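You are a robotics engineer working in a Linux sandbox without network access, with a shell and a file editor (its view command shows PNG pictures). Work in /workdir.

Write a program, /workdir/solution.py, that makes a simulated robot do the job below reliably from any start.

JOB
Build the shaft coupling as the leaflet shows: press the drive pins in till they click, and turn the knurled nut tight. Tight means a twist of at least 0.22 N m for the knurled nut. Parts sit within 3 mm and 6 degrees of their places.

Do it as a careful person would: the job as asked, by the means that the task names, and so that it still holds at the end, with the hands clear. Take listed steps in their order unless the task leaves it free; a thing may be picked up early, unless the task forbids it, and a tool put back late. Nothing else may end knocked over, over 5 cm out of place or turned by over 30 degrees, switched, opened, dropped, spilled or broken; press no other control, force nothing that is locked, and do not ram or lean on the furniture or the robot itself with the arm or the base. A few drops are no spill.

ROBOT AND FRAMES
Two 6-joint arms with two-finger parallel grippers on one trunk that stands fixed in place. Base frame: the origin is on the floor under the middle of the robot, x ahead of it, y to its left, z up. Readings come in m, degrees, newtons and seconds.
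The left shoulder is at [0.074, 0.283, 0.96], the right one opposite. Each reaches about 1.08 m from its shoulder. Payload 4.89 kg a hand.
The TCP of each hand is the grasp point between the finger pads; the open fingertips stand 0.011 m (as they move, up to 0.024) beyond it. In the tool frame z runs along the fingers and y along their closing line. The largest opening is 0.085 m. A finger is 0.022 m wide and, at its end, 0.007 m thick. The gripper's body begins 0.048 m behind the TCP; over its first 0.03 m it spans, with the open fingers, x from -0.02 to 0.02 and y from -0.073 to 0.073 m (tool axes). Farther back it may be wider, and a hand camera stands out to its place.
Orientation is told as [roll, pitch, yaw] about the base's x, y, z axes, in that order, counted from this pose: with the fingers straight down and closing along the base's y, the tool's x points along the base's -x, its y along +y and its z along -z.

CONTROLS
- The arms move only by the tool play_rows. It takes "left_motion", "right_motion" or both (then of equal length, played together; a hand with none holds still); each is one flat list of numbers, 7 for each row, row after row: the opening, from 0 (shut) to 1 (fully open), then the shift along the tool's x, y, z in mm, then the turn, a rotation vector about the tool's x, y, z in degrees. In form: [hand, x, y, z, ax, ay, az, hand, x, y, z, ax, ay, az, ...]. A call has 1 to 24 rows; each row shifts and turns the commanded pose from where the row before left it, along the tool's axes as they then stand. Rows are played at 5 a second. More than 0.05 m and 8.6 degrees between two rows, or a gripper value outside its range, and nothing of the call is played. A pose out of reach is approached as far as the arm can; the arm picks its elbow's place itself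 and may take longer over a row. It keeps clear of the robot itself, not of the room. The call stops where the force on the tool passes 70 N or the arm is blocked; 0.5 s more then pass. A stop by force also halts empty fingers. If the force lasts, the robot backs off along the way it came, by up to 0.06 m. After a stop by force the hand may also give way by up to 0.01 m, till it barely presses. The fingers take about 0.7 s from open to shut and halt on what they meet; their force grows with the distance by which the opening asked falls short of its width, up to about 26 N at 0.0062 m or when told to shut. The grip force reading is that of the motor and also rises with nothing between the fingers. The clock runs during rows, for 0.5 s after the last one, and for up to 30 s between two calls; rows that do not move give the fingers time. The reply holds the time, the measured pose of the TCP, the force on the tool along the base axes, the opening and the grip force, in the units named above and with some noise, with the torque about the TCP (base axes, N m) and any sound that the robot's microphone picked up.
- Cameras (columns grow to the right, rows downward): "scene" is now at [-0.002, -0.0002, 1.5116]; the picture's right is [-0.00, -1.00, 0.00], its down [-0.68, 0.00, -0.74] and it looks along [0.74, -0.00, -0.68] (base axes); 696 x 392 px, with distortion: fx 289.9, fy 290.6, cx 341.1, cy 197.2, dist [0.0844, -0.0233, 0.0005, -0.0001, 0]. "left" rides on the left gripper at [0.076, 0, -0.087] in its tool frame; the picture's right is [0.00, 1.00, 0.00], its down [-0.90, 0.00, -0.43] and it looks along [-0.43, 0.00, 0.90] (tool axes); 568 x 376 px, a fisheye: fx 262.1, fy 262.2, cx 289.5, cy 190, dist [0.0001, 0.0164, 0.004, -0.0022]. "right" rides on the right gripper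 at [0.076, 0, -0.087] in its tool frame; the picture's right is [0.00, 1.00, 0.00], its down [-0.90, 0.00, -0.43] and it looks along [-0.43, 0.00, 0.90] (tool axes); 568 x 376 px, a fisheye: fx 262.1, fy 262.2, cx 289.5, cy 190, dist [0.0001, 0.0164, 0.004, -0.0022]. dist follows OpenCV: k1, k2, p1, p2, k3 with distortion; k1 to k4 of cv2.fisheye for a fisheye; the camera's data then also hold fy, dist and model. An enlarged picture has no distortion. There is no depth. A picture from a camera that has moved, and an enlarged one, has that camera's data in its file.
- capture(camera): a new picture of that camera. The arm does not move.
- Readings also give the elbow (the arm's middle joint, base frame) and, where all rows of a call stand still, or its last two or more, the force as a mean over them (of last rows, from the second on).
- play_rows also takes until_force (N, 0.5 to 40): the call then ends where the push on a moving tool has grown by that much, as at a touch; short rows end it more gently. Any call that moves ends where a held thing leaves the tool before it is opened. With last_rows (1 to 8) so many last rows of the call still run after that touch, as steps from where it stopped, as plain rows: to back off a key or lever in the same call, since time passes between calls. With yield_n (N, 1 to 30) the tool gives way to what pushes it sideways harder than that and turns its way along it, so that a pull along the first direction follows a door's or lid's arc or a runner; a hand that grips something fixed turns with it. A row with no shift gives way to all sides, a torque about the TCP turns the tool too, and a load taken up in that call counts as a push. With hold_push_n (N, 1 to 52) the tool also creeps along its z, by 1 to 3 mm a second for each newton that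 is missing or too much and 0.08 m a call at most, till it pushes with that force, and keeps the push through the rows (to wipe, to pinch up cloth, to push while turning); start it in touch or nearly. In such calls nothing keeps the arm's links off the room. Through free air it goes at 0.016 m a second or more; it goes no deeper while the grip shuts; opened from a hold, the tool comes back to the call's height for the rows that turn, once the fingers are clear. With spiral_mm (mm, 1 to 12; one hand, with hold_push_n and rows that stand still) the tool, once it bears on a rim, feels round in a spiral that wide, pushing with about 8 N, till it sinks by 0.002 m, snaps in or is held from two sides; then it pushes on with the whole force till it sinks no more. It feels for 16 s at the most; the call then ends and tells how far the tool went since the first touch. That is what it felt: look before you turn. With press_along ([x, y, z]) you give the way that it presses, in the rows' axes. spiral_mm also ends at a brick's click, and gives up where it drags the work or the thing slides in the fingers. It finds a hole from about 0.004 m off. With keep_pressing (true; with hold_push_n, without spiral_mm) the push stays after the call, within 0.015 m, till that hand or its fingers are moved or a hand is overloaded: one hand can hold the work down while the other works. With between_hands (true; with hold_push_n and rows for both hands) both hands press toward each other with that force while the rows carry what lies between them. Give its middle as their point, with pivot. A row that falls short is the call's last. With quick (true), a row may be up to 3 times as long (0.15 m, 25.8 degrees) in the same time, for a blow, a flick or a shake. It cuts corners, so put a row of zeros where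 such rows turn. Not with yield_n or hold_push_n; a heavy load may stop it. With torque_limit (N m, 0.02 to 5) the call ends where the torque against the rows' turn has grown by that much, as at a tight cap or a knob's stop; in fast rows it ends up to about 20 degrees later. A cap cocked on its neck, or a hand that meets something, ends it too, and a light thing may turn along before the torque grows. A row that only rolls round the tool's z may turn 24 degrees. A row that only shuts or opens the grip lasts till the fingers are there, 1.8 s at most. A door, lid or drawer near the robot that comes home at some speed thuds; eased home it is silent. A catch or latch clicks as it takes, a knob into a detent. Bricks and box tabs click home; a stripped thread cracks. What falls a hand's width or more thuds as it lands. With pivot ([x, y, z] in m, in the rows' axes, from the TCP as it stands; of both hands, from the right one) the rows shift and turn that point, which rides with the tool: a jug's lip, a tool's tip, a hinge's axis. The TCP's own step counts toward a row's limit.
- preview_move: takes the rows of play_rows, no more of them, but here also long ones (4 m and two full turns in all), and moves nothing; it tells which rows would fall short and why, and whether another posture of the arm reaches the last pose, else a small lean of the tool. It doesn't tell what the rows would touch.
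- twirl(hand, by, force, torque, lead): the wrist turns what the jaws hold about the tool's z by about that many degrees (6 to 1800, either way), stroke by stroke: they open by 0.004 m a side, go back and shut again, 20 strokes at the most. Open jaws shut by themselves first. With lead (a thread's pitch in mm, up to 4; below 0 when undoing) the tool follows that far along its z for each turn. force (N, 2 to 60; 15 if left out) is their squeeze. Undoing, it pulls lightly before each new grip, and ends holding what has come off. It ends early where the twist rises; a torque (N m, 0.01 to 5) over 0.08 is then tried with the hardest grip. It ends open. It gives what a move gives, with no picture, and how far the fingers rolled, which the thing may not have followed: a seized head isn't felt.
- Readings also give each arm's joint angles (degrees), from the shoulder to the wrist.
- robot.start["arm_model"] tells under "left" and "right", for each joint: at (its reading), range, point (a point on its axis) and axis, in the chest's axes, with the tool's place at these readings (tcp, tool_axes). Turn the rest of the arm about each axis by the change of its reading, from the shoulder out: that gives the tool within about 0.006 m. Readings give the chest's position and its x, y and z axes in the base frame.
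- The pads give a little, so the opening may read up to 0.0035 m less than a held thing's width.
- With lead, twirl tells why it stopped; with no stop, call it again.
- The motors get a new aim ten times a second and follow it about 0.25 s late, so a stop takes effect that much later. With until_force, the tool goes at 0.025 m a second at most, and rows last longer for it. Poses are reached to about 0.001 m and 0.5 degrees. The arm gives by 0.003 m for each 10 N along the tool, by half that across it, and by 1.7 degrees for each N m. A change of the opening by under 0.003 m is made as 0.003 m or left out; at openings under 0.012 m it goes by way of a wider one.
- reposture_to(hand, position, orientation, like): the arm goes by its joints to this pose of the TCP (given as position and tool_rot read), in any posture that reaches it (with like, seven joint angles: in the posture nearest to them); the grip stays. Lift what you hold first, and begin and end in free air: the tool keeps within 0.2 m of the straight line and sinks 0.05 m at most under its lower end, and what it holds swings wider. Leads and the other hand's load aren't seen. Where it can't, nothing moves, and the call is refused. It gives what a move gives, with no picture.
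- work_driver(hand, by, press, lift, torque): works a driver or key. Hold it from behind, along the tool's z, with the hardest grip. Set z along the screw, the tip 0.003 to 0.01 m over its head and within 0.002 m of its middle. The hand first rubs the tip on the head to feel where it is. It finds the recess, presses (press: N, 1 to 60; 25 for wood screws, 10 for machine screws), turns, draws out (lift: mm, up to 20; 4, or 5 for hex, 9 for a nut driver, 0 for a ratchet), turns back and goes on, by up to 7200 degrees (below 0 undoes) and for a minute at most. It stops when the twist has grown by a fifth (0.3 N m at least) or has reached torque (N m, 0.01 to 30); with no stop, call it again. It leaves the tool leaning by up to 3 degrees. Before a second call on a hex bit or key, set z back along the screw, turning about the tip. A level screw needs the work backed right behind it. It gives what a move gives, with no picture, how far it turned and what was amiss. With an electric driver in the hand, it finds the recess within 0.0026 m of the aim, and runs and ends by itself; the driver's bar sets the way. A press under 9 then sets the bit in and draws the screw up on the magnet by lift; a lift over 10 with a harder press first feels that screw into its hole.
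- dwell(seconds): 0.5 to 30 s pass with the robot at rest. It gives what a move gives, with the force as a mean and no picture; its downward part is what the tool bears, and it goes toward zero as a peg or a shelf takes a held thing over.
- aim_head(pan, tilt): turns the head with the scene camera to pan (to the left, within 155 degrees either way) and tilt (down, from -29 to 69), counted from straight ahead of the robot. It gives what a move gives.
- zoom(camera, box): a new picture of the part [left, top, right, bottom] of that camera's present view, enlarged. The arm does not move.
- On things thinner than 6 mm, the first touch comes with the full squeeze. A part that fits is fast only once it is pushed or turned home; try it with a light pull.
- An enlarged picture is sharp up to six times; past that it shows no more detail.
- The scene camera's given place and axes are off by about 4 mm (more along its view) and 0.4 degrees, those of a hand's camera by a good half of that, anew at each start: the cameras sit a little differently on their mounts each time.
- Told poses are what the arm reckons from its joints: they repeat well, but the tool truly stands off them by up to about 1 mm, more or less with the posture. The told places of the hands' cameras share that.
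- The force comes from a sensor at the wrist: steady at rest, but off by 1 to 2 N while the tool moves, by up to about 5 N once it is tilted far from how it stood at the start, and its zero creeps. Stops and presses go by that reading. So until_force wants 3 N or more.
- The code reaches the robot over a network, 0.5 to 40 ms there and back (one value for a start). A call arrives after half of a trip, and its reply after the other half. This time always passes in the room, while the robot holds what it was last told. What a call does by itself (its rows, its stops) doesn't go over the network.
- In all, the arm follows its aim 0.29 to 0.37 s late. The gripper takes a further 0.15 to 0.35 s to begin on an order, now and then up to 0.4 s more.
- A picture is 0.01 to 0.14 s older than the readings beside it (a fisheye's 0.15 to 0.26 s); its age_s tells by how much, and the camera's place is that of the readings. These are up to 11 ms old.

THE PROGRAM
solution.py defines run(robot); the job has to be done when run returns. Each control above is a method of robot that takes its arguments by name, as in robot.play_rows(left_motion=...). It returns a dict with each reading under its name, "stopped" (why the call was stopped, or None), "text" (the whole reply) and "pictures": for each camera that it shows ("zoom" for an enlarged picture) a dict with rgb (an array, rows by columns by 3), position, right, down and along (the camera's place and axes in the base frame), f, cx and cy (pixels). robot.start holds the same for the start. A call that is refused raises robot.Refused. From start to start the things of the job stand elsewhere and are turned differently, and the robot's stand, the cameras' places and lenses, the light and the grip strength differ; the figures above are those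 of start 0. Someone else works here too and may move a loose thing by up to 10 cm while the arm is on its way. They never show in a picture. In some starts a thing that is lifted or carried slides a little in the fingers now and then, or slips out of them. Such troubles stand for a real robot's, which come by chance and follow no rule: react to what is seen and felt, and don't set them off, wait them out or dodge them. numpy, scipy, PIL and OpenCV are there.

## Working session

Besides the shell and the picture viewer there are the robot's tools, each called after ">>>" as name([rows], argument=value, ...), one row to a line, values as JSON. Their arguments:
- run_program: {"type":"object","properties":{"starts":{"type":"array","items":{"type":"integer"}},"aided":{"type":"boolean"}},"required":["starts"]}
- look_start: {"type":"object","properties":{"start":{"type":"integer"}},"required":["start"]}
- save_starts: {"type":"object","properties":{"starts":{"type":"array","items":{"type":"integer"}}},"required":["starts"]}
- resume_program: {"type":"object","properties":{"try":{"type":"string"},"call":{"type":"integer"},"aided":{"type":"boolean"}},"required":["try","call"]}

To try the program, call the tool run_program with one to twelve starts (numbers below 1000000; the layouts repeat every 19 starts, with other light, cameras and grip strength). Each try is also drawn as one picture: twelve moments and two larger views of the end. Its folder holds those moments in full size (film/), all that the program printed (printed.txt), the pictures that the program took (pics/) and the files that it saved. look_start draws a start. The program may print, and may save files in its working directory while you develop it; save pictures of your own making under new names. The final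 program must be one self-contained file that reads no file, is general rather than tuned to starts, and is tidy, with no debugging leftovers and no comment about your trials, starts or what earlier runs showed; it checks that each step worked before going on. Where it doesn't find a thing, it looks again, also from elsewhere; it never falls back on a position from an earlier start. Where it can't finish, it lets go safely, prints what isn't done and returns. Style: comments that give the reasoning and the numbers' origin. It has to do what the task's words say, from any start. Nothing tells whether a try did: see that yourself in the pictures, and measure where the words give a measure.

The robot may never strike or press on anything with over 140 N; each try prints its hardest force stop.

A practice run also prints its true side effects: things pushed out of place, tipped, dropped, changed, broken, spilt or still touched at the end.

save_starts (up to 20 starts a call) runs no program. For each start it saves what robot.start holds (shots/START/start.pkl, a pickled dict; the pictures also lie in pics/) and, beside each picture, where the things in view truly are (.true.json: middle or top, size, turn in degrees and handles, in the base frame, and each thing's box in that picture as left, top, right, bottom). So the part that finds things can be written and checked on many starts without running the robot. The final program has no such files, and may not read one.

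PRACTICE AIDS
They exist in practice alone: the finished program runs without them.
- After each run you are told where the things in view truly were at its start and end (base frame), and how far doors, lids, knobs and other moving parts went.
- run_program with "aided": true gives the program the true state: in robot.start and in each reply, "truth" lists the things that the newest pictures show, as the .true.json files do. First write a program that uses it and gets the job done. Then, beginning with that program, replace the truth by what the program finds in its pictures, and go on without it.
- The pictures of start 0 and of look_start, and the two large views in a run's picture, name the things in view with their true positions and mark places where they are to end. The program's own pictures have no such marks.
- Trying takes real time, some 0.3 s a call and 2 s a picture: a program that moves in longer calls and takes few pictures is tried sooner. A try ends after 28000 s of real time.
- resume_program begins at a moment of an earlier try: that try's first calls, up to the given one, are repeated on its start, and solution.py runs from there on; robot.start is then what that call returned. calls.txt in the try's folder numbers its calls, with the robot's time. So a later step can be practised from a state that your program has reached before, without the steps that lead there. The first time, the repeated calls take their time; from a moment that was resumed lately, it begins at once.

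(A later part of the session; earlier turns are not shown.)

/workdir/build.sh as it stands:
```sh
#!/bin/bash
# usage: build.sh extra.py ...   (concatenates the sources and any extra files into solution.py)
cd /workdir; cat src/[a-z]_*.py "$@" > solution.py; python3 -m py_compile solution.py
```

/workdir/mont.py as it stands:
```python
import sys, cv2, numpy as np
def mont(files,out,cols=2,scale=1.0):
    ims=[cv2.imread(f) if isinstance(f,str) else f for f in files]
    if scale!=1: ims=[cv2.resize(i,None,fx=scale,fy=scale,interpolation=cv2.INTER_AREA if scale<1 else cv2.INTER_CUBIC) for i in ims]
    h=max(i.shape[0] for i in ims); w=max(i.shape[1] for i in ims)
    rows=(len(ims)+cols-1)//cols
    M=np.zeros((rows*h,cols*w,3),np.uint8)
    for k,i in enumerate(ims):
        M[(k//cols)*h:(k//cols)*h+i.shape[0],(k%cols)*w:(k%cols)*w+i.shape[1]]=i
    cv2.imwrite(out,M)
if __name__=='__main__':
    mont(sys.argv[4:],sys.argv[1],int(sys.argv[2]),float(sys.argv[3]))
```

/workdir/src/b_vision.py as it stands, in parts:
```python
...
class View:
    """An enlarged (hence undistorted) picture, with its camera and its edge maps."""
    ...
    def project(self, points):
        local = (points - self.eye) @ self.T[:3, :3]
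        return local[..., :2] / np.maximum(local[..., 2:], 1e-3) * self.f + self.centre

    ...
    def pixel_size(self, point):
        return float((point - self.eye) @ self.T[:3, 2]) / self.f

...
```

>>> run_program(starts=[1,3,5,6,10,12,13,15,17,18], aided=true)

```text
start 1: the program ran to its end; ended at 13 s after 15 calls; force stops 0; side effects: none; picture: runs/009_start1/film.png
truly, at the start (base frame, m): rubber bush middle [0.943, 0.178, 0.751], turned -158.0 degrees; rubber bush middle [0.648, -0.066, 0.751], turned -146.0 degrees; rubber bush middle [0.953, 0.044, 0.751], turned -54.0 degrees; rubber bush middle [0.642, 0.053, 0.751], turned 122.0 degrees; rubber bush middle [0.622, 0.223, 0.751], turned 119.0 degrees; rubber bush middle [0.727, 0.395, 0.751], turned -37.0 degrees; spacer ring middle [0.843, -0.323, 0.745], turned -91.0 degrees; hub flange middle [0.849, -0.205, 0.758], turned -21.0 degrees; collared bush middle [0.742, -0.418, 0.759], turned -158.0 degrees; thick washer middle [0.721, -0.257, 0.744], turned 48.0 degrees; drive pin middle [0.882, 0.132, 0.76], turned -134.0 degrees; drive pin middle [0.715, 0.09, 0.764], turned 13.0 degrees; drive pin middle [0.916, -0.041, 0.76], turned -143.0 degrees; drive pin middle [0.89, 0.068, 0.76], turned -128.0 degrees; drive pin middle [0.79, 0.429, 0.76], turned -141.0 degrees; drive pin middle [0.697, 0.254, 0.76], turned 94.0 degrees
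truly, at the end (base frame, m): rubber bush middle [0.943, 0.178, 0.751], turned -158.0 degrees; rubber bush middle [0.648, -0.066, 0.751], turned -146.0 degrees; rubber bush middle [0.953, 0.044, 0.751], turned -54.0 degrees; rubber bush middle [0.642, 0.053, 0.751], turned 122.0 degrees; rubber bush middle [0.622, 0.223, 0.751], turned 119.0 degrees; rubber bush middle [0.727, 0.395, 0.751], turned -37.0 degrees; spacer ring middle [0.843, -0.323, 0.745], turned -91.0 degrees; hub flange middle [0.849, -0.205, 0.758], turned -21.0 degrees; collared bush middle [0.742, -0.418, 0.759], turned -158.0 degrees; thick washer middle [0.721, -0.257, 0.744], turned 48.0 degrees; drive pin middle [0.882, 0.132, 0.76], turned -134.0 degrees; drive pin middle [0.715, 0.09, 0.764], turned 13.0 degrees; drive pin middle [0.916, -0.041, 0.76], turned -143.0 degrees; drive pin middle [0.89, 0.068, 0.76], turned -128.0 degrees; drive pin middle [0.79, 0.429, 0.76], turned -141.0 degrees; drive pin middle [0.697, 0.254, 0.76], turned 94.0 degrees

start 3: the program ran to its end; ended at 13 s after 15 calls; force stops 0; side effects: none; picture: runs/009_start3/film.png
truly, at the start (base frame, m): rubber bush middle [0.689, 0.102, 0.751], turned 64.0 degrees; rubber bush middle [0.637, 0.031, 0.751], turned 65.0 degrees; rubber bush middle [0.881, 0.083, 0.751], turned -39.0 degrees; rubber bush middle [0.881, -0.03, 0.751], turned -155.0 degrees; rubber bush middle [0.642, -0.014, 0.751], turned 63.0 degrees; rubber bush middle [0.961, -0.111, 0.751], turned -150.0 degrees; spacer ring middle [0.73, -0.208, 0.745], turned 27.0 degrees; hub flange middle [0.874, -0.246, 0.758], turned -4.0 degrees; collared bush middle [0.746, -0.309, 0.759], turned -57.0 degrees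; thick washer middle [0.666, -0.277, 0.744], turned 163.0 degrees; drive pin middle [0.93, -0.02, 0.76], turned -137.0 degrees; drive pin middle [0.913, 0.02, 0.748], turned 89.0 degrees; drive pin middle [0.956, 0.194, 0.76], turned 170.0 degrees; drive pin middle [0.914, 0.265, 0.76], turned -3.0 degrees; drive pin middle [0.779, 0.094, 0.747], turned 160.0 degrees; drive pin middle [0.743, 0.297, 0.76], turned 174.0 degrees
truly, at the end (base frame, m): rubber bush middle [0.689, 0.102, 0.751], turned 64.0 degrees; rubber bush middle [0.637, 0.031, 0.751], turned 65.0 degrees; rubber bush middle [0.881, 0.083, 0.751], turned -39.0 degrees; rubber bush middle [0.881, -0.03, 0.751], turned -155.0 degrees; rubber bush middle [0.642, -0.014, 0.751], turned 63.0 degrees; rubber bush middle [0.961, -0.111, 0.751], turned -150.0 degrees; spacer ring middle [0.73, -0.208, 0.745], turned 27.0 degrees; hub flange middle [0.874, -0.246, 0.758], turned -4.0 degrees; collared bush middle [0.746, -0.309, 0.759], turned -57.0 degrees; thick washer middle [0.666, -0.277, 0.744], turned 163.0 degrees; drive pin middle [0.93, -0.02, 0.76], turned -137.0 degrees; drive pin middle [0.913, 0.02, 0.748], turned 89.0 degrees; drive pin middle [0.956, 0.194, 0.76], turned 170.0 degrees; drive pin middle [0.914, 0.265, 0.76], turned -3.0 degrees; drive pin middle [0.779, 0.094, 0.747], turned 160.0 degrees; drive pin middle [0.743, 0.297, 0.76], turned 174.0 degrees

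start 5: the program ran to its end; ended at 13 s after 15 calls; force stops 0; side effects: none; picture: runs/009_start5/film.png
truly, at the start (base frame, m): rubber bush middle [0.621, 0.008, 0.751], turned -76.0 degrees; rubber bush middle [0.62, 0.058, 0.751], turned -73.0 degrees; rubber bush middle [0.911, -0.045, 0.751], turned -106.0 degrees; rubber bush middle [0.815, 0.183, 0.751], turned 101.0 degrees; rubber bush middle [0.736, 0.322, 0.751], turned 130.0 degrees; rubber bush middle [0.932, 0.166, 0.751], turned -67.0 degrees; spacer ring middle [0.82, -0.368, 0.745], turned -157.0 degrees; hub flange middle [0.792, -0.188, 0.758], turned -108.0 degrees; collared bush middle [0.65, -0.252, 0.759], turned -53.0 degrees; thick washer middle [0.669, -0.33, 0.744], turned 92.0 degrees; drive pin middle [0.601, 0.185, 0.76], turned 88.0 degrees; drive pin middle [0.935, 0.1, 0.76], turned 46.0 degrees; drive pin middle [0.64, 0.232, 0.76], turned -91.0 degrees; drive pin middle [0.645, 0.429, 0.76], turned -165.0 degrees; drive pin middle [0.669, 0.023, 0.76], turned -82.0 degrees; drive pin middle [0.642, 0.379, 0.76], turned 162.0 degrees
truly, at the end (base frame, m): rubber bush middle [0.621, 0.008, 0.751], turned -76.0 degrees; rubber bush middle [0.62, 0.058, 0.751], turned -73.0 degrees; rubber bush middle [0.911, -0.045, 0.751], turned -106.0 degrees; rubber bush middle [0.815, 0.183, 0.751], turned 101.0 degrees; rubber bush middle [0.736, 0.322, 0.751], turned 130.0 degrees; rubber bush middle [0.932, 0.166, 0.751], turned -67.0 degrees; spacer ring middle [0.82, -0.368, 0.745], turned -157.0 degrees; hub flange middle [0.792, -0.188, 0.758], turned -108.0 degrees; collared bush middle [0.65, -0.252, 0.759], turned -53.0 degrees; thick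 washer middle [0.669, -0.33, 0.744], turned 92.0 degrees; drive pin middle [0.601, 0.185, 0.76], turned 88.0 degrees; drive pin middle [0.935, 0.1, 0.76], turned 46.0 degrees; drive pin middle [0.64, 0.232, 0.76], turned -91.0 degrees; drive pin middle [0.645, 0.429, 0.76], turned -165.0 degrees; drive pin middle [0.669, 0.023, 0.76], turned -82.0 degrees; drive pin middle [0.642, 0.379, 0.76], turned 162.0 degrees

start 6: the program ran to its end; ended at 13 s after 15 calls; force stops 0; side effects: none; picture: runs/009_start6/film.png
truly, at the start (base frame, m): rubber bush middle [0.859, 0.454, 0.751], turned -87.0 degrees; rubber bush middle [0.731, 0.017, 0.751], turned 134.0 degrees; rubber bush middle [1.024, 0.055, 0.751], turned 167.0 degrees; rubber bush middle [0.941, 0.411, 0.751], turned -101.0 degrees; rubber bush middle [0.717, 0.08, 0.751], turned -97.0 degrees; rubber bush middle [0.729, 0.261, 0.751], turned 159.0 degrees; spacer ring middle [0.893, -0.273, 0.745], turned 72.0 degrees; hub flange middle [0.918, -0.157, 0.758], turned -101.0 degrees; collared bush middle [0.758, -0.074, 0.759], turned 179.0 degrees; thick washer middle [0.748, -0.324, 0.744], turned -178.0 degrees; drive pin middle [1.031, -0.026, 0.76], turned 132.0 degrees; drive pin middle [0.901, 0.422, 0.76], turned 3.0 degrees; drive pin middle [1.028, 0.307, 0.76], turned -154.0 degrees; drive pin middle [0.774, 0.207, 0.76], turned 40.0 degrees; drive pin middle [0.72, 0.158, 0.76], turned 21.0 degrees; drive pin middle [0.737, 0.351, 0.76], turned -146.0 degrees
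truly, at the end (base frame, m): rubber bush middle [0.859, 0.454, 0.751], turned -87.0 degrees; rubber bush middle [0.731, 0.017, 0.751], turned 134.0 degrees; rubber bush middle [1.024, 0.055, 0.751], turned 167.0 degrees; rubber bush middle [0.941, 0.411, 0.751], turned -101.0 degrees; rubber bush middle [0.717, 0.08, 0.751], turned -97.0 degrees; rubber bush middle [0.729, 0.261, 0.751], turned 159.0 degrees; spacer ring middle [0.893, -0.273, 0.745], turned 72.0 degrees; hub flange middle [0.918, -0.157, 0.758], turned -101.0 degrees; collared bush middle [0.758, -0.074, 0.759], turned 179.0 degrees; thick washer middle [0.748, -0.324, 0.744], turned -178.0 degrees; drive pin middle [1.031, -0.026, 0.76], turned 132.0 degrees; drive pin middle [0.901, 0.422, 0.76], turned 3.0 degrees; drive pin middle [1.028, 0.307, 0.76], turned -154.0 degrees; drive pin middle [0.774, 0.207, 0.76], turned 40.0 degrees; drive pin middle [0.72, 0.158, 0.76], turned 21.0 degrees; drive pin middle [0.737, 0.351, 0.76], turned -146.0 degrees

start 10: the program ran to its end; ended at 13 s after 15 calls; force stops 0; side effects: none; picture: runs/009_start10/film.png
truly, at the start (base frame, m): rubber bush middle [0.894, 0.088, 0.751], turned 102.0 degrees; rubber bush middle [0.623, -0.047, 0.751], turned 50.0 degrees; rubber bush middle [0.767, 0.295, 0.751], turned 154.0 degrees; rubber bush middle [0.641, 0.144, 0.751], turned 76.0 degrees; rubber bush middle [0.793, 0.381, 0.751], turned 128.0 degrees; rubber bush middle [0.968, 0.134, 0.751], turned 34.0 degrees; spacer ring middle [0.848, -0.414, 0.745], turned -8.0 degrees; hub flange middle [0.883, -0.255, 0.758], turned 180.0 degrees; collared bush middle [0.638, -0.106, 0.759], turned -142.0 degrees; thick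 washer middle [0.691, -0.255, 0.744], turned -43.0 degrees; drive pin middle [0.828, 0.307, 0.747], turned -154.0 degrees; drive pin middle [0.784, 0.09, 0.76], turned 69.0 degrees; drive pin middle [0.701, 0.241, 0.76], turned -131.0 degrees; drive pin middle [0.726, 0.097, 0.76], turned 10.0 degrees; drive pin middle [0.948, -0.024, 0.76], turned 176.0 degrees; drive pin middle [0.924, -0.069, 0.76], turned -37.0 degrees
truly, at the end (base frame, m): rubber bush middle [0.894, 0.088, 0.751], turned 102.0 degrees; rubber bush middle [0.623, -0.047, 0.751], turned 50.0 degrees; rubber bush middle [0.767, 0.295, 0.751], turned 154.0 degrees; rubber bush middle [0.641, 0.144, 0.751], turned 76.0 degrees; rubber bush middle [0.793, 0.381, 0.751], turned 128.0 degrees; rubber bush middle [0.968, 0.134, 0.751], turned 34.0 degrees; spacer ring middle [0.848, -0.414, 0.745], turned -8.0 degrees; hub flange middle [0.883, -0.255, 0.758], turned 180.0 degrees; collared bush middle [0.638, -0.106, 0.759], turned -142.0 degrees; thick washer middle [0.691, -0.255, 0.744], turned -43.0 degrees; drive pin middle [0.828, 0.307, 0.747], turned -154.0 degrees; drive pin middle [0.784, 0.09, 0.76], turned 69.0 degrees; drive pin middle [0.701, 0.241, 0.76], turned -131.0 degrees; drive pin middle [0.726, 0.097, 0.76], turned 10.0 degrees; drive pin middle [0.948, -0.024, 0.76], turned 176.0 degrees; drive pin middle [0.924, -0.069, 0.76], turned -37.0 degrees

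start 12: the program ran to its end; ended at 13 s after 15 calls; force stops 0; side effects: none; picture: runs/009_start12/film.png
truly, at the start (base frame, m): rubber bush middle [0.664, 0.245, 0.751], turned 91.0 degrees; rubber bush middle [0.814, 0.249, 0.751], turned -179.0 degrees; rubber bush middle [0.946, 0.088, 0.751], turned -76.0 degrees; rubber bush middle [0.958, 0.205, 0.751], turned 29.0 degrees; rubber bush middle [0.781, 0.457, 0.751], turned 155.0 degrees; rubber bush middle [0.963, 0.442, 0.751], turned -82.0 degrees; spacer ring middle [0.691, 0.165, 0.745], turned -15.0 degrees; hub flange middle [0.883, -0.096, 0.758], turned -130.0 degrees; collared bush middle [0.793, -0.304, 0.759], turned 138.0 degrees; thick washer middle [0.884, -0.308, 0.744], turned -161.0 degrees; drive pin middle [0.723, 0.41, 0.76], turned 105.0 degrees; drive pin middle [0.951, 0.248, 0.76], turned -128.0 degrees; drive pin middle [0.79, 0.335, 0.76], turned -170.0 degrees; drive pin middle [0.99, 0.163, 0.76], turned -62.0 degrees; drive pin middle [0.824, 0.502, 0.76], turned -76.0 degrees; drive pin middle [0.694, 0.093, 0.747], turned -112.0 degrees
truly, at the end (base frame, m): rubber bush middle [0.664, 0.245, 0.751], turned 91.0 degrees; rubber bush middle [0.814, 0.249, 0.751], turned -179.0 degrees; rubber bush middle [0.946, 0.088, 0.751], turned -76.0 degrees; rubber bush middle [0.958, 0.205, 0.751], turned 29.0 degrees; rubber bush middle [0.781, 0.457, 0.751], turned 155.0 degrees; rubber bush middle [0.963, 0.442, 0.751], turned -82.0 degrees; spacer ring middle [0.691, 0.165, 0.745], turned -15.0 degrees; hub flange middle [0.883, -0.096, 0.758], turned -130.0 degrees; collared bush middle [0.793, -0.304, 0.759], turned 138.0 degrees;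 thick washer middle [0.884, -0.308, 0.744], turned -161.0 degrees; drive pin middle [0.723, 0.41, 0.76], turned 105.0 degrees; drive pin middle [0.951, 0.248, 0.76], turned -128.0 degrees; drive pin middle [0.79, 0.335, 0.76], turned -170.0 degrees; drive pin middle [0.99, 0.163, 0.76], turned -62.0 degrees; drive pin middle [0.824, 0.502, 0.76], turned -76.0 degrees; drive pin middle [0.694, 0.093, 0.747], turned -112.0 degrees

start 13: the program ran to its end; ended at 13 s after 15 calls; force stops 0; side effects: none; picture: runs/009_start13/film.png
truly, at the start (base frame, m): rubber bush middle [0.64, 0.165, 0.751], turned -60.0 degrees; rubber bush middle [0.688, 0.115, 0.751], turned -146.0 degrees; rubber bush middle [0.945, 0.261, 0.751], turned 87.0 degrees; rubber bush middle [0.912, -0.058, 0.751], turned -58.0 degrees; rubber bush middle [0.937, -0.002, 0.751], turned -106.0 degrees; rubber bush middle [0.607, 0.252, 0.751], turned 110.0 degrees; spacer ring middle [0.635, -0.096, 0.745], turned -41.0 degrees; hub flange middle [0.708, -0.272, 0.758], turned 140.0 degrees; collared bush middle [0.853, -0.238, 0.759], turned 74.0 degrees; thick washer middle [0.759, -0.514, 0.744], turned 62.0 degrees; drive pin middle [0.747, 0.162, 0.76], turned 78.0 degrees; drive pin middle [0.866, 0.092, 0.76], turned 154.0 degrees; drive pin middle [0.703, 0.158, 0.76], turned 62.0 degrees; drive pin middle [0.679, 0.343, 0.76], turned -136.0 degrees; drive pin middle [0.687, 0.248, 0.76], turned -120.0 degrees; drive pin middle [0.621, 0.011, 0.76], turned 118.0 degrees
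truly, at the end (base frame, m): rubber bush middle [0.64, 0.165, 0.751], turned -60.0 degrees; rubber bush middle [0.688, 0.115, 0.751], turned -146.0 degrees; rubber bush middle [0.945, 0.261, 0.751], turned 87.0 degrees; rubber bush middle [0.912, -0.058, 0.751], turned -58.0 degrees; rubber bush middle [0.937, -0.002, 0.751], turned -106.0 degrees; rubber bush middle [0.607, 0.252, 0.751], turned 110.0 degrees; spacer ring middle [0.635, -0.096, 0.745], turned -41.0 degrees; hub flange middle [0.708, -0.272, 0.758], turned 140.0 degrees; collared bush middle [0.853, -0.238, 0.759], turned 74.0 degrees; thick washer middle [0.759, -0.514, 0.744], turned 62.0 degrees; drive pin middle [0.747, 0.162, 0.76], turned 78.0 degrees; drive pin middle [0.866, 0.092, 0.76], turned 154.0 degrees; drive pin middle [0.703, 0.158, 0.76], turned 62.0 degrees; drive pin middle [0.679, 0.343, 0.76], turned -136.0 degrees; drive pin middle [0.687, 0.248, 0.76], turned -120.0 degrees; drive pin middle [0.621, 0.011, 0.76], turned 118.0 degrees

start 15: the program ran to its end; ended at 13 s after 15 calls; force stops 0; side effects: none; picture: runs/009_start15/film.png
truly, at the start (base frame, m): rubber bush middle [0.677, 0.11, 0.751], turned 140.0 degrees; rubber bush middle [0.699, 0.171, 0.751], turned 19.0 degrees; rubber bush middle [0.802, 0.234, 0.751], turned 4.0 degrees; rubber bush middle [0.953, 0.113, 0.751], turned -143.0 degrees; rubber bush middle [1.083, 0.21, 0.751], turned 157.0 degrees; rubber bush middle [1.042, 0.155, 0.751], turned 87.0 degrees; spacer ring middle [0.733, -0.313, 0.745], turned 104.0 degrees; hub flange middle [0.885, -0.362, 0.758], turned 127.0 degrees; collared bush middle [0.956, -0.112, 0.759], turned 76.0 degrees; thick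 washer middle [0.754, -0.429, 0.744], turned 66.0 degrees; drive pin middle [0.753, 0.23, 0.76], turned 139.0 degrees; drive pin middle [0.785, 0.147, 0.76], turned 65.0 degrees; drive pin middle [0.806, -0.14, 0.748], turned -9.0 degrees; drive pin middle [0.798, 0.304, 0.76], turned -88.0 degrees; drive pin middle [0.834, 0.358, 0.76], turned -89.0 degrees; drive pin middle [0.714, 0.419, 0.76], turned 55.0 degrees
truly, at the end (base frame, m): rubber bush middle [0.677, 0.11, 0.751], turned 140.0 degrees; rubber bush middle [0.699, 0.171, 0.751], turned 19.0 degrees; rubber bush middle [0.802, 0.234, 0.751], turned 4.0 degrees; rubber bush middle [0.953, 0.113, 0.751], turned -143.0 degrees; rubber bush middle [1.083, 0.21, 0.751], turned 157.0 degrees; rubber bush middle [1.042, 0.155, 0.751], turned 87.0 degrees; spacer ring middle [0.733, -0.313, 0.745], turned 104.0 degrees; hub flange middle [0.885, -0.362, 0.758], turned 127.0 degrees; collared bush middle [0.956, -0.112, 0.759], turned 76.0 degrees; thick washer middle [0.754, -0.429, 0.744], turned 66.0 degrees; drive pin middle [0.753, 0.23, 0.76], turned 139.0 degrees; drive pin middle [0.785, 0.147, 0.76], turned 65.0 degrees; drive pin middle [0.806, -0.14, 0.748], turned -9.0 degrees; drive pin middle [0.798, 0.304, 0.76], turned -88.0 degrees; drive pin middle [0.834, 0.358, 0.76], turned -89.0 degrees; drive pin middle [0.714, 0.419, 0.76], turned 55.0 degrees

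start 17: the program ran to its end; ended at 13 s after 15 calls; force stops 0; side effects: none; picture: runs/009_start17/film.png
truly, at the start (base frame, m): rubber bush middle [0.672, 0.096, 0.751], turned -62.0 degrees; rubber bush middle [0.748, 0.251, 0.751], turned -11.0 degrees; rubber bush middle [0.968, -0.001, 0.751], turned -149.0 degrees; rubber bush middle [0.737, 0.11, 0.751], turned 17.0 degrees; rubber bush middle [0.683, 0.013, 0.751], turned 106.0 degrees; rubber bush middle [1.007, 0.055, 0.751], turned -176.0 degrees; spacer ring middle [0.791, -0.418, 0.745], turned -20.0 degrees; hub flange middle [0.84, -0.25, 0.758], turned -30.0 degrees; collared bush middle [0.702, -0.171, 0.759], turned 118.0 degrees; thick washer middle [0.744, -0.485, 0.744], turned -74.0 degrees; drive pin middle [0.875, 0.079, 0.76], turned 30.0 degrees; drive pin middle [1.079, 0.241, 0.76], turned -86.0 degrees; drive pin middle [0.712, 0.165, 0.76], turned 132.0 degrees; drive pin middle [0.788, 0.074, 0.76], turned 167.0 degrees; drive pin middle [0.706, 0.323, 0.76], turned 113.0 degrees; drive pin middle [0.775, -0.138, 0.764], turned 56.0 degrees
truly, at the end (base frame, m): rubber bush middle [0.672, 0.096, 0.751], turned -62.0 degrees; rubber bush middle [0.748, 0.251, 0.751], turned -11.0 degrees; rubber bush middle [0.968, -0.001, 0.751], turned -149.0 degrees; rubber bush middle [0.737, 0.11, 0.751], turned 17.0 degrees; rubber bush middle [0.683, 0.013, 0.751], turned 106.0 degrees; rubber bush middle [1.007, 0.055, 0.751], turned -176.0 degrees; spacer ring middle [0.791, -0.418, 0.745], turned -20.0 degrees; hub flange middle [0.84, -0.25, 0.758], turned -30.0 degrees; collared bush middle [0.702, -0.171, 0.759], turned 118.0 degrees; thick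 washer middle [0.744, -0.485, 0.744], turned -74.0 degrees; drive pin middle [0.875, 0.079, 0.76], turned 30.0 degrees; drive pin middle [1.079, 0.241, 0.76], turned -86.0 degrees; drive pin middle [0.712, 0.165, 0.76], turned 132.0 degrees; drive pin middle [0.788, 0.074, 0.76], turned 167.0 degrees; drive pin middle [0.706, 0.323, 0.76], turned 113.0 degrees; drive pin middle [0.775, -0.138, 0.764], turned 56.0 degrees

start 18: the program ran to its end; ended at 14 s after 15 calls; force stops 0; side effects: none; picture: runs/009_start18/film.png
truly, at the start (base frame, m): rubber bush middle [0.687, 0.273, 0.751], turned -63.0 degrees; rubber bush middle [0.883, 0.381, 0.751], turned -60.0 degrees; rubber bush middle [0.683, 0.063, 0.751], turned 125.0 degrees; rubber bush middle [0.68, 0.154, 0.751], turned -92.0 degrees; rubber bush middle [0.777, 0.341, 0.751], turned -1.0 degrees; rubber bush middle [1.004, 0.277, 0.751], turned 15.0 degrees; spacer ring middle [0.823, -0.465, 0.745], turned 134.0 degrees; hub flange middle [0.855, -0.34, 0.758], turned 89.0 degrees; collared bush middle [0.684, -0.25, 0.759], turned 130.0 degrees; thick washer middle [0.876, -0.212, 0.744], turned 107.0 degrees; drive pin middle [0.903, 0.037, 0.764], turned 67.0 degrees; drive pin middle [0.768, 0.124, 0.76], turned 17.0 degrees; drive pin middle [0.948, -0.02, 0.76], turned -153.0 degrees; drive pin middle [0.711, 0.229, 0.76], turned -43.0 degrees; drive pin middle [0.85, 0.087, 0.747], turned -179.0 degrees; drive pin middle [0.755, 0.265, 0.76], turned -42.0 degrees
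truly, at the end (base frame, m): rubber bush middle [0.687, 0.273, 0.751], turned -63.0 degrees; rubber bush middle [0.883, 0.381, 0.751], turned -60.0 degrees; rubber bush middle [0.683, 0.063, 0.751], turned 125.0 degrees; rubber bush middle [0.68, 0.154, 0.751], turned -92.0 degrees; rubber bush middle [0.777, 0.341, 0.751], turned -1.0 degrees; rubber bush middle [1.004, 0.277, 0.751], turned 15.0 degrees; spacer ring middle [0.823, -0.465, 0.745], turned 134.0 degrees; hub flange middle [0.855, -0.34, 0.758], turned 89.0 degrees; collared bush middle [0.684, -0.25, 0.759], turned 130.0 degrees; thick washer middle [0.876, -0.212, 0.744], turned 107.0 degrees; drive pin middle [0.903, 0.037, 0.764], turned 67.0 degrees; drive pin middle [0.768, 0.124, 0.76], turned 17.0 degrees; drive pin middle [0.948, -0.02, 0.76], turned -153.0 degrees; drive pin middle [0.711, 0.229, 0.76], turned -43.0 degrees; drive pin middle [0.85, 0.087, 0.747], turned -179.0 degrees; drive pin middle [0.755, 0.265, 0.76], turned -42.0 degrees
```

```bash
cd /workdir
cat runs/009_start*/printed.txt | head; python3 - <<'E'
import pickle,cv2
from mont import mont
ims=[]
for s in (3,6,13,18):
    D=pickle.load(open(f'runs/009_start{s}/survey.pkl','rb'))
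    print([ (t['f'],t['rgb'].shape[:2]) for t in D['tiles']], [h[0]['f'] for h in D['hand']])
    ims.append(D['tiles'][0]['rgb'][:,:,::-1]); ims.append(D['tiles'][5]['rgb'][:,:,::-1])
mont(ims,'tmp/a.png',2,1)
E
```

```text
[(474.0, (390, 696)), (1279.9, (390, 696)), (1387.1, (390, 696)), (1282.2, (390, 696)), (1536.8, (390, 696)), (1675.6, (390, 696)), (1537.9, (390, 696))] [412.3, 416.7]
[(474.7, (390, 696)), (1281.2, (390, 696)), (1397.7, (390, 696)), (1281.9, (390, 696)), (1547.5, (390, 696)), (1678.9, (390, 696)), (1548.5, (390, 696))] [414.9, 413.1]
[(474.4, (390, 696)), (1287.8, (390, 696)), (1392.7, (390, 696)), (1281.4, (390, 696)), (1554.4, (390, 696)), (1674.7, (390, 696)), (1546.1, (390, 696))] [414.8, 414.8]
[(474.7, (390, 696)), (1281.1, (390, 696)), (1395.1, (390, 696)), (1282.3, (390, 696)), (1553.5, (390, 696)), (1678.5, (390, 696)), (1554.3, (390, 696))] [412.3, 414.2]
```

View /workdir/tmp/a.png

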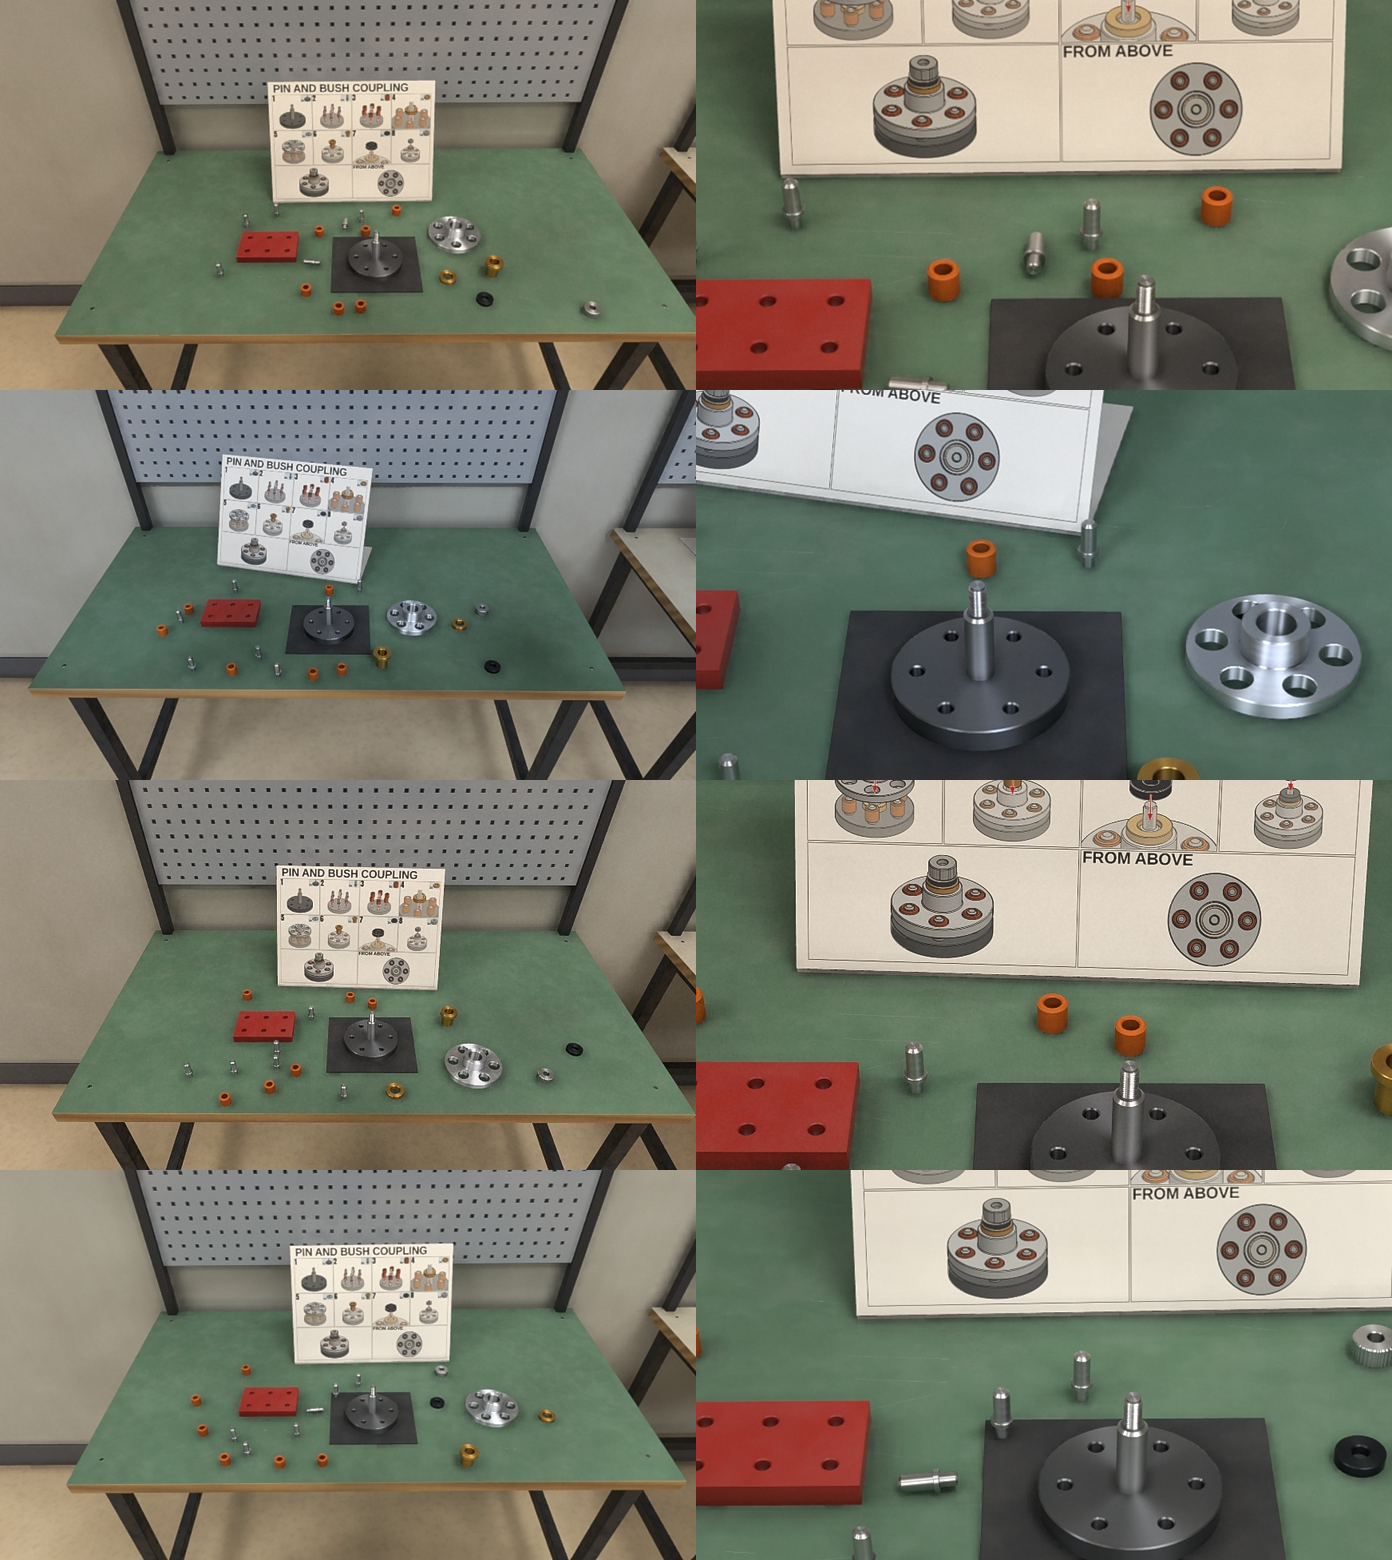

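```bash
cd /workdir; cat > dev/load.py <<'E'
import glob,pickle,sys
sys.path.insert(0,'/workdir')
exec(''.join(open(f).read() for f in sorted(glob.glob('/workdir/src/[a-z]_*.py'))))
from mont import mont
E
python3 - <<'E'
exec(open('dev/load.py').read())
for s in (1,3,5,6,10,12,13,15,17,18):
    D=pickle.load(open(f'runs/009_start{s}/survey.pkl','rb'))
    out={}
    for t in D['tiles'][1:]+[h[0] for h in D['hand']]:
        v=View(t); im=cv2.GaussianBlur(v.rgb,(0,0),1)+6
        c=np.dstack([np.log(im[...,0]/im[...,1]),np.log(im[...,2]/im[...,1]),np.log(im[...,1])])
        g=(c[...,0]<-.1)&(c[...,1]<-.04)&(c[...,2]>4)
        tb=np.median(c[g],0); key='s' if t['f']>1000 else 'h'
        out.setdefault(key+'table',[]).append(tb)
        for th in D['truth']:
            px=v.project(np.array(th['centre'])+[0,0,0.002]); r=int(0.008/v.pixel_size(np.array(th['centre'])))+3
            x,y=px.astype(int)
            if r<x<c.shape[1]-r and r<y<c.shape[0]-r:
                w=c[y-r:y+r,x-r:x+r].reshape(-1,3)-tb; d=np.hypot(w[:,0],w[:,1]); w=w[d>0.15]
                if len(w)>10: out.setdefault(key+th['name'][:6],[]).append(np.median(w,0))
        red=(c[...,0]>.8)&(c[...,1]>-.3)
        if red.sum()>1000: out.setdefault(key+'red',[]).append(np.median(c[red],0)-tb)
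    print(s,' '.join('%s(%.2f %.2f %.2f)'%(k,*np.median(x,0)) for k,x in sorted(out.items()) if k[0]=='s' or k[1:4] in('tab','dri','rub')))
E
```

```text
1 hdrive (0.16 0.12 -0.18) hrubber(0.84 -0.66 -0.68) htable(-0.20 -0.14 5.08) scollar(0.50 -0.54 -0.55) sdrive (0.20 0.13 -0.11) shub fl(0.18 0.16 -0.04) sred(1.19 0.08 -0.78) srubber(0.84 -0.60 -0.31) sspacer(0.43 -0.51 -0.42) stable(-0.25 -0.14 5.05) sthick (0.15 0.23 -1.34)
3 hdrive (0.19 0.14 -0.07) hrubber(0.86 -0.57 -0.56) htable(-0.19 -0.19 4.78) scollar(0.41 -0.58 -0.49) sdrive (0.19 0.13 -0.19) shub fl(0.20 0.20 0.11) sred(1.20 0.07 -0.76) srubber(0.88 -0.69 -0.55) sspacer(0.47 -0.52 -0.32) stable(-0.17 -0.25 4.80) sthick (0.19 0.23 -1.29)
5 hdrive (0.17 0.14 0.02) hrubber(0.87 -0.69 -0.59) htable(-0.12 -0.23 4.82) scollar(0.47 -0.54 -0.21) sdrive (0.16 0.12 -0.10) shub fl(0.20 0.21 0.45) sred(1.21 0.08 -0.75) srubber(0.89 -0.74 -0.62) sspacer(0.46 -0.53 -0.40) stable(-0.19 -0.21 4.76) sthick (0.18 0.24 -1.24)
6 hdrive (0.18 0.13 0.02) hrubber(0.87 -0.56 -0.41) htable(-0.22 -0.17 4.77) scollar(0.51 -0.53 -0.24) sdrive (0.19 0.12 -0.02) shub fl(0.20 0.21 0.20) sred(1.19 0.09 -0.72) srubber(0.88 -0.59 -0.20) sspacer(0.46 -0.47 -0.14) stable(-0.27 -0.13 4.73) sthick (0.17 0.25 -1.14)
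10 hdrive (0.17 0.14 -0.07) hrubber(0.86 -0.63 -0.71) htable(-0.20 -0.22 4.93) scollar(0.50 -0.55 -0.35) sdrive (0.19 0.14 -0.11) shub fl(0.21 0.20 0.17) sred(1.22 0.08 -0.74) srubber(0.87 -0.65 -0.39) sspacer(0.45 -0.49 -0.43) stable(-0.24 -0.21 5.00) sthick (0.17 0.25 -1.20)
12 hdrive (0.17 0.13 -0.08) hrubber(0.88 -0.66 -0.67) htable(-0.28 -0.12 4.93) scollar(0.43 -0.60 -0.30) sdrive (0.16 0.12 -0.13) shub fl(0.21 0.21 0.47) sred(1.21 0.08 -0.76) srubber(0.90 -0.73 -0.65) sspacer(0.46 -0.51 -0.25) stable(-0.18 -0.20 4.84) sthick (0.17 0.24 -1.32)
13 hdrive (0.18 0.15 0.02) hrubber(0.87 -0.59 -0.53) htable(-0.20 -0.19 4.71) scollar(0.49 -0.57 -0.30) sdrive (0.17 0.12 -0.15) shub fl(0.20 0.19 0.11) sred(1.21 0.08 -0.75) srubber(0.89 -0.70 -0.51) sspacer(0.46 -0.50 -0.35) stable(-0.20 -0.22 4.80) sthick (0.18 0.23 -1.22)
15 hdrive (0.18 0.14 -0.03) hrubber(0.87 -0.60 -0.63) htable(-0.23 -0.17 5.04) scollar(0.46 -0.56 -0.27) sdrive (0.15 0.13 -0.11) shub fl(0.21 0.20 0.17) sred(1.21 0.08 -0.77) srubber(0.90 -0.70 -0.63) sspacer(0.46 -0.49 -0.32) stable(-0.25 -0.18 4.94) sthick (0.18 0.24 -1.20)
17 hdrive (0.17 0.15 -0.06) hrubber(0.87 -0.65 -0.58) htable(-0.24 -0.21 4.93) scollar(0.45 -0.59 -0.32) sdrive (0.15 0.13 -0.15) shub fl(0.21 0.22 0.36) sred(1.20 0.08 -0.78) srubber(0.89 -0.72 -0.63) sspacer(0.43 -0.49 -0.33) stable(-0.25 -0.20 4.95) sthick (0.16 0.23 -1.21)
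18 hdrive (0.18 0.14 -0.03) hrubber(0.87 -0.60 -0.51) htable(-0.19 -0.19 4.77) scollar(0.46 -0.59 -0.35) sdrive (0.16 0.13 -0.12) shub fl(0.20 0.22 0.36) sred(1.21 0.07 -0.76) srubber(0.89 -0.71 -0.54) sspacer(0.43 -0.51 -0.34) stable(-0.21 -0.21 4.85) sthick (0.17 0.25 -1.23)
```

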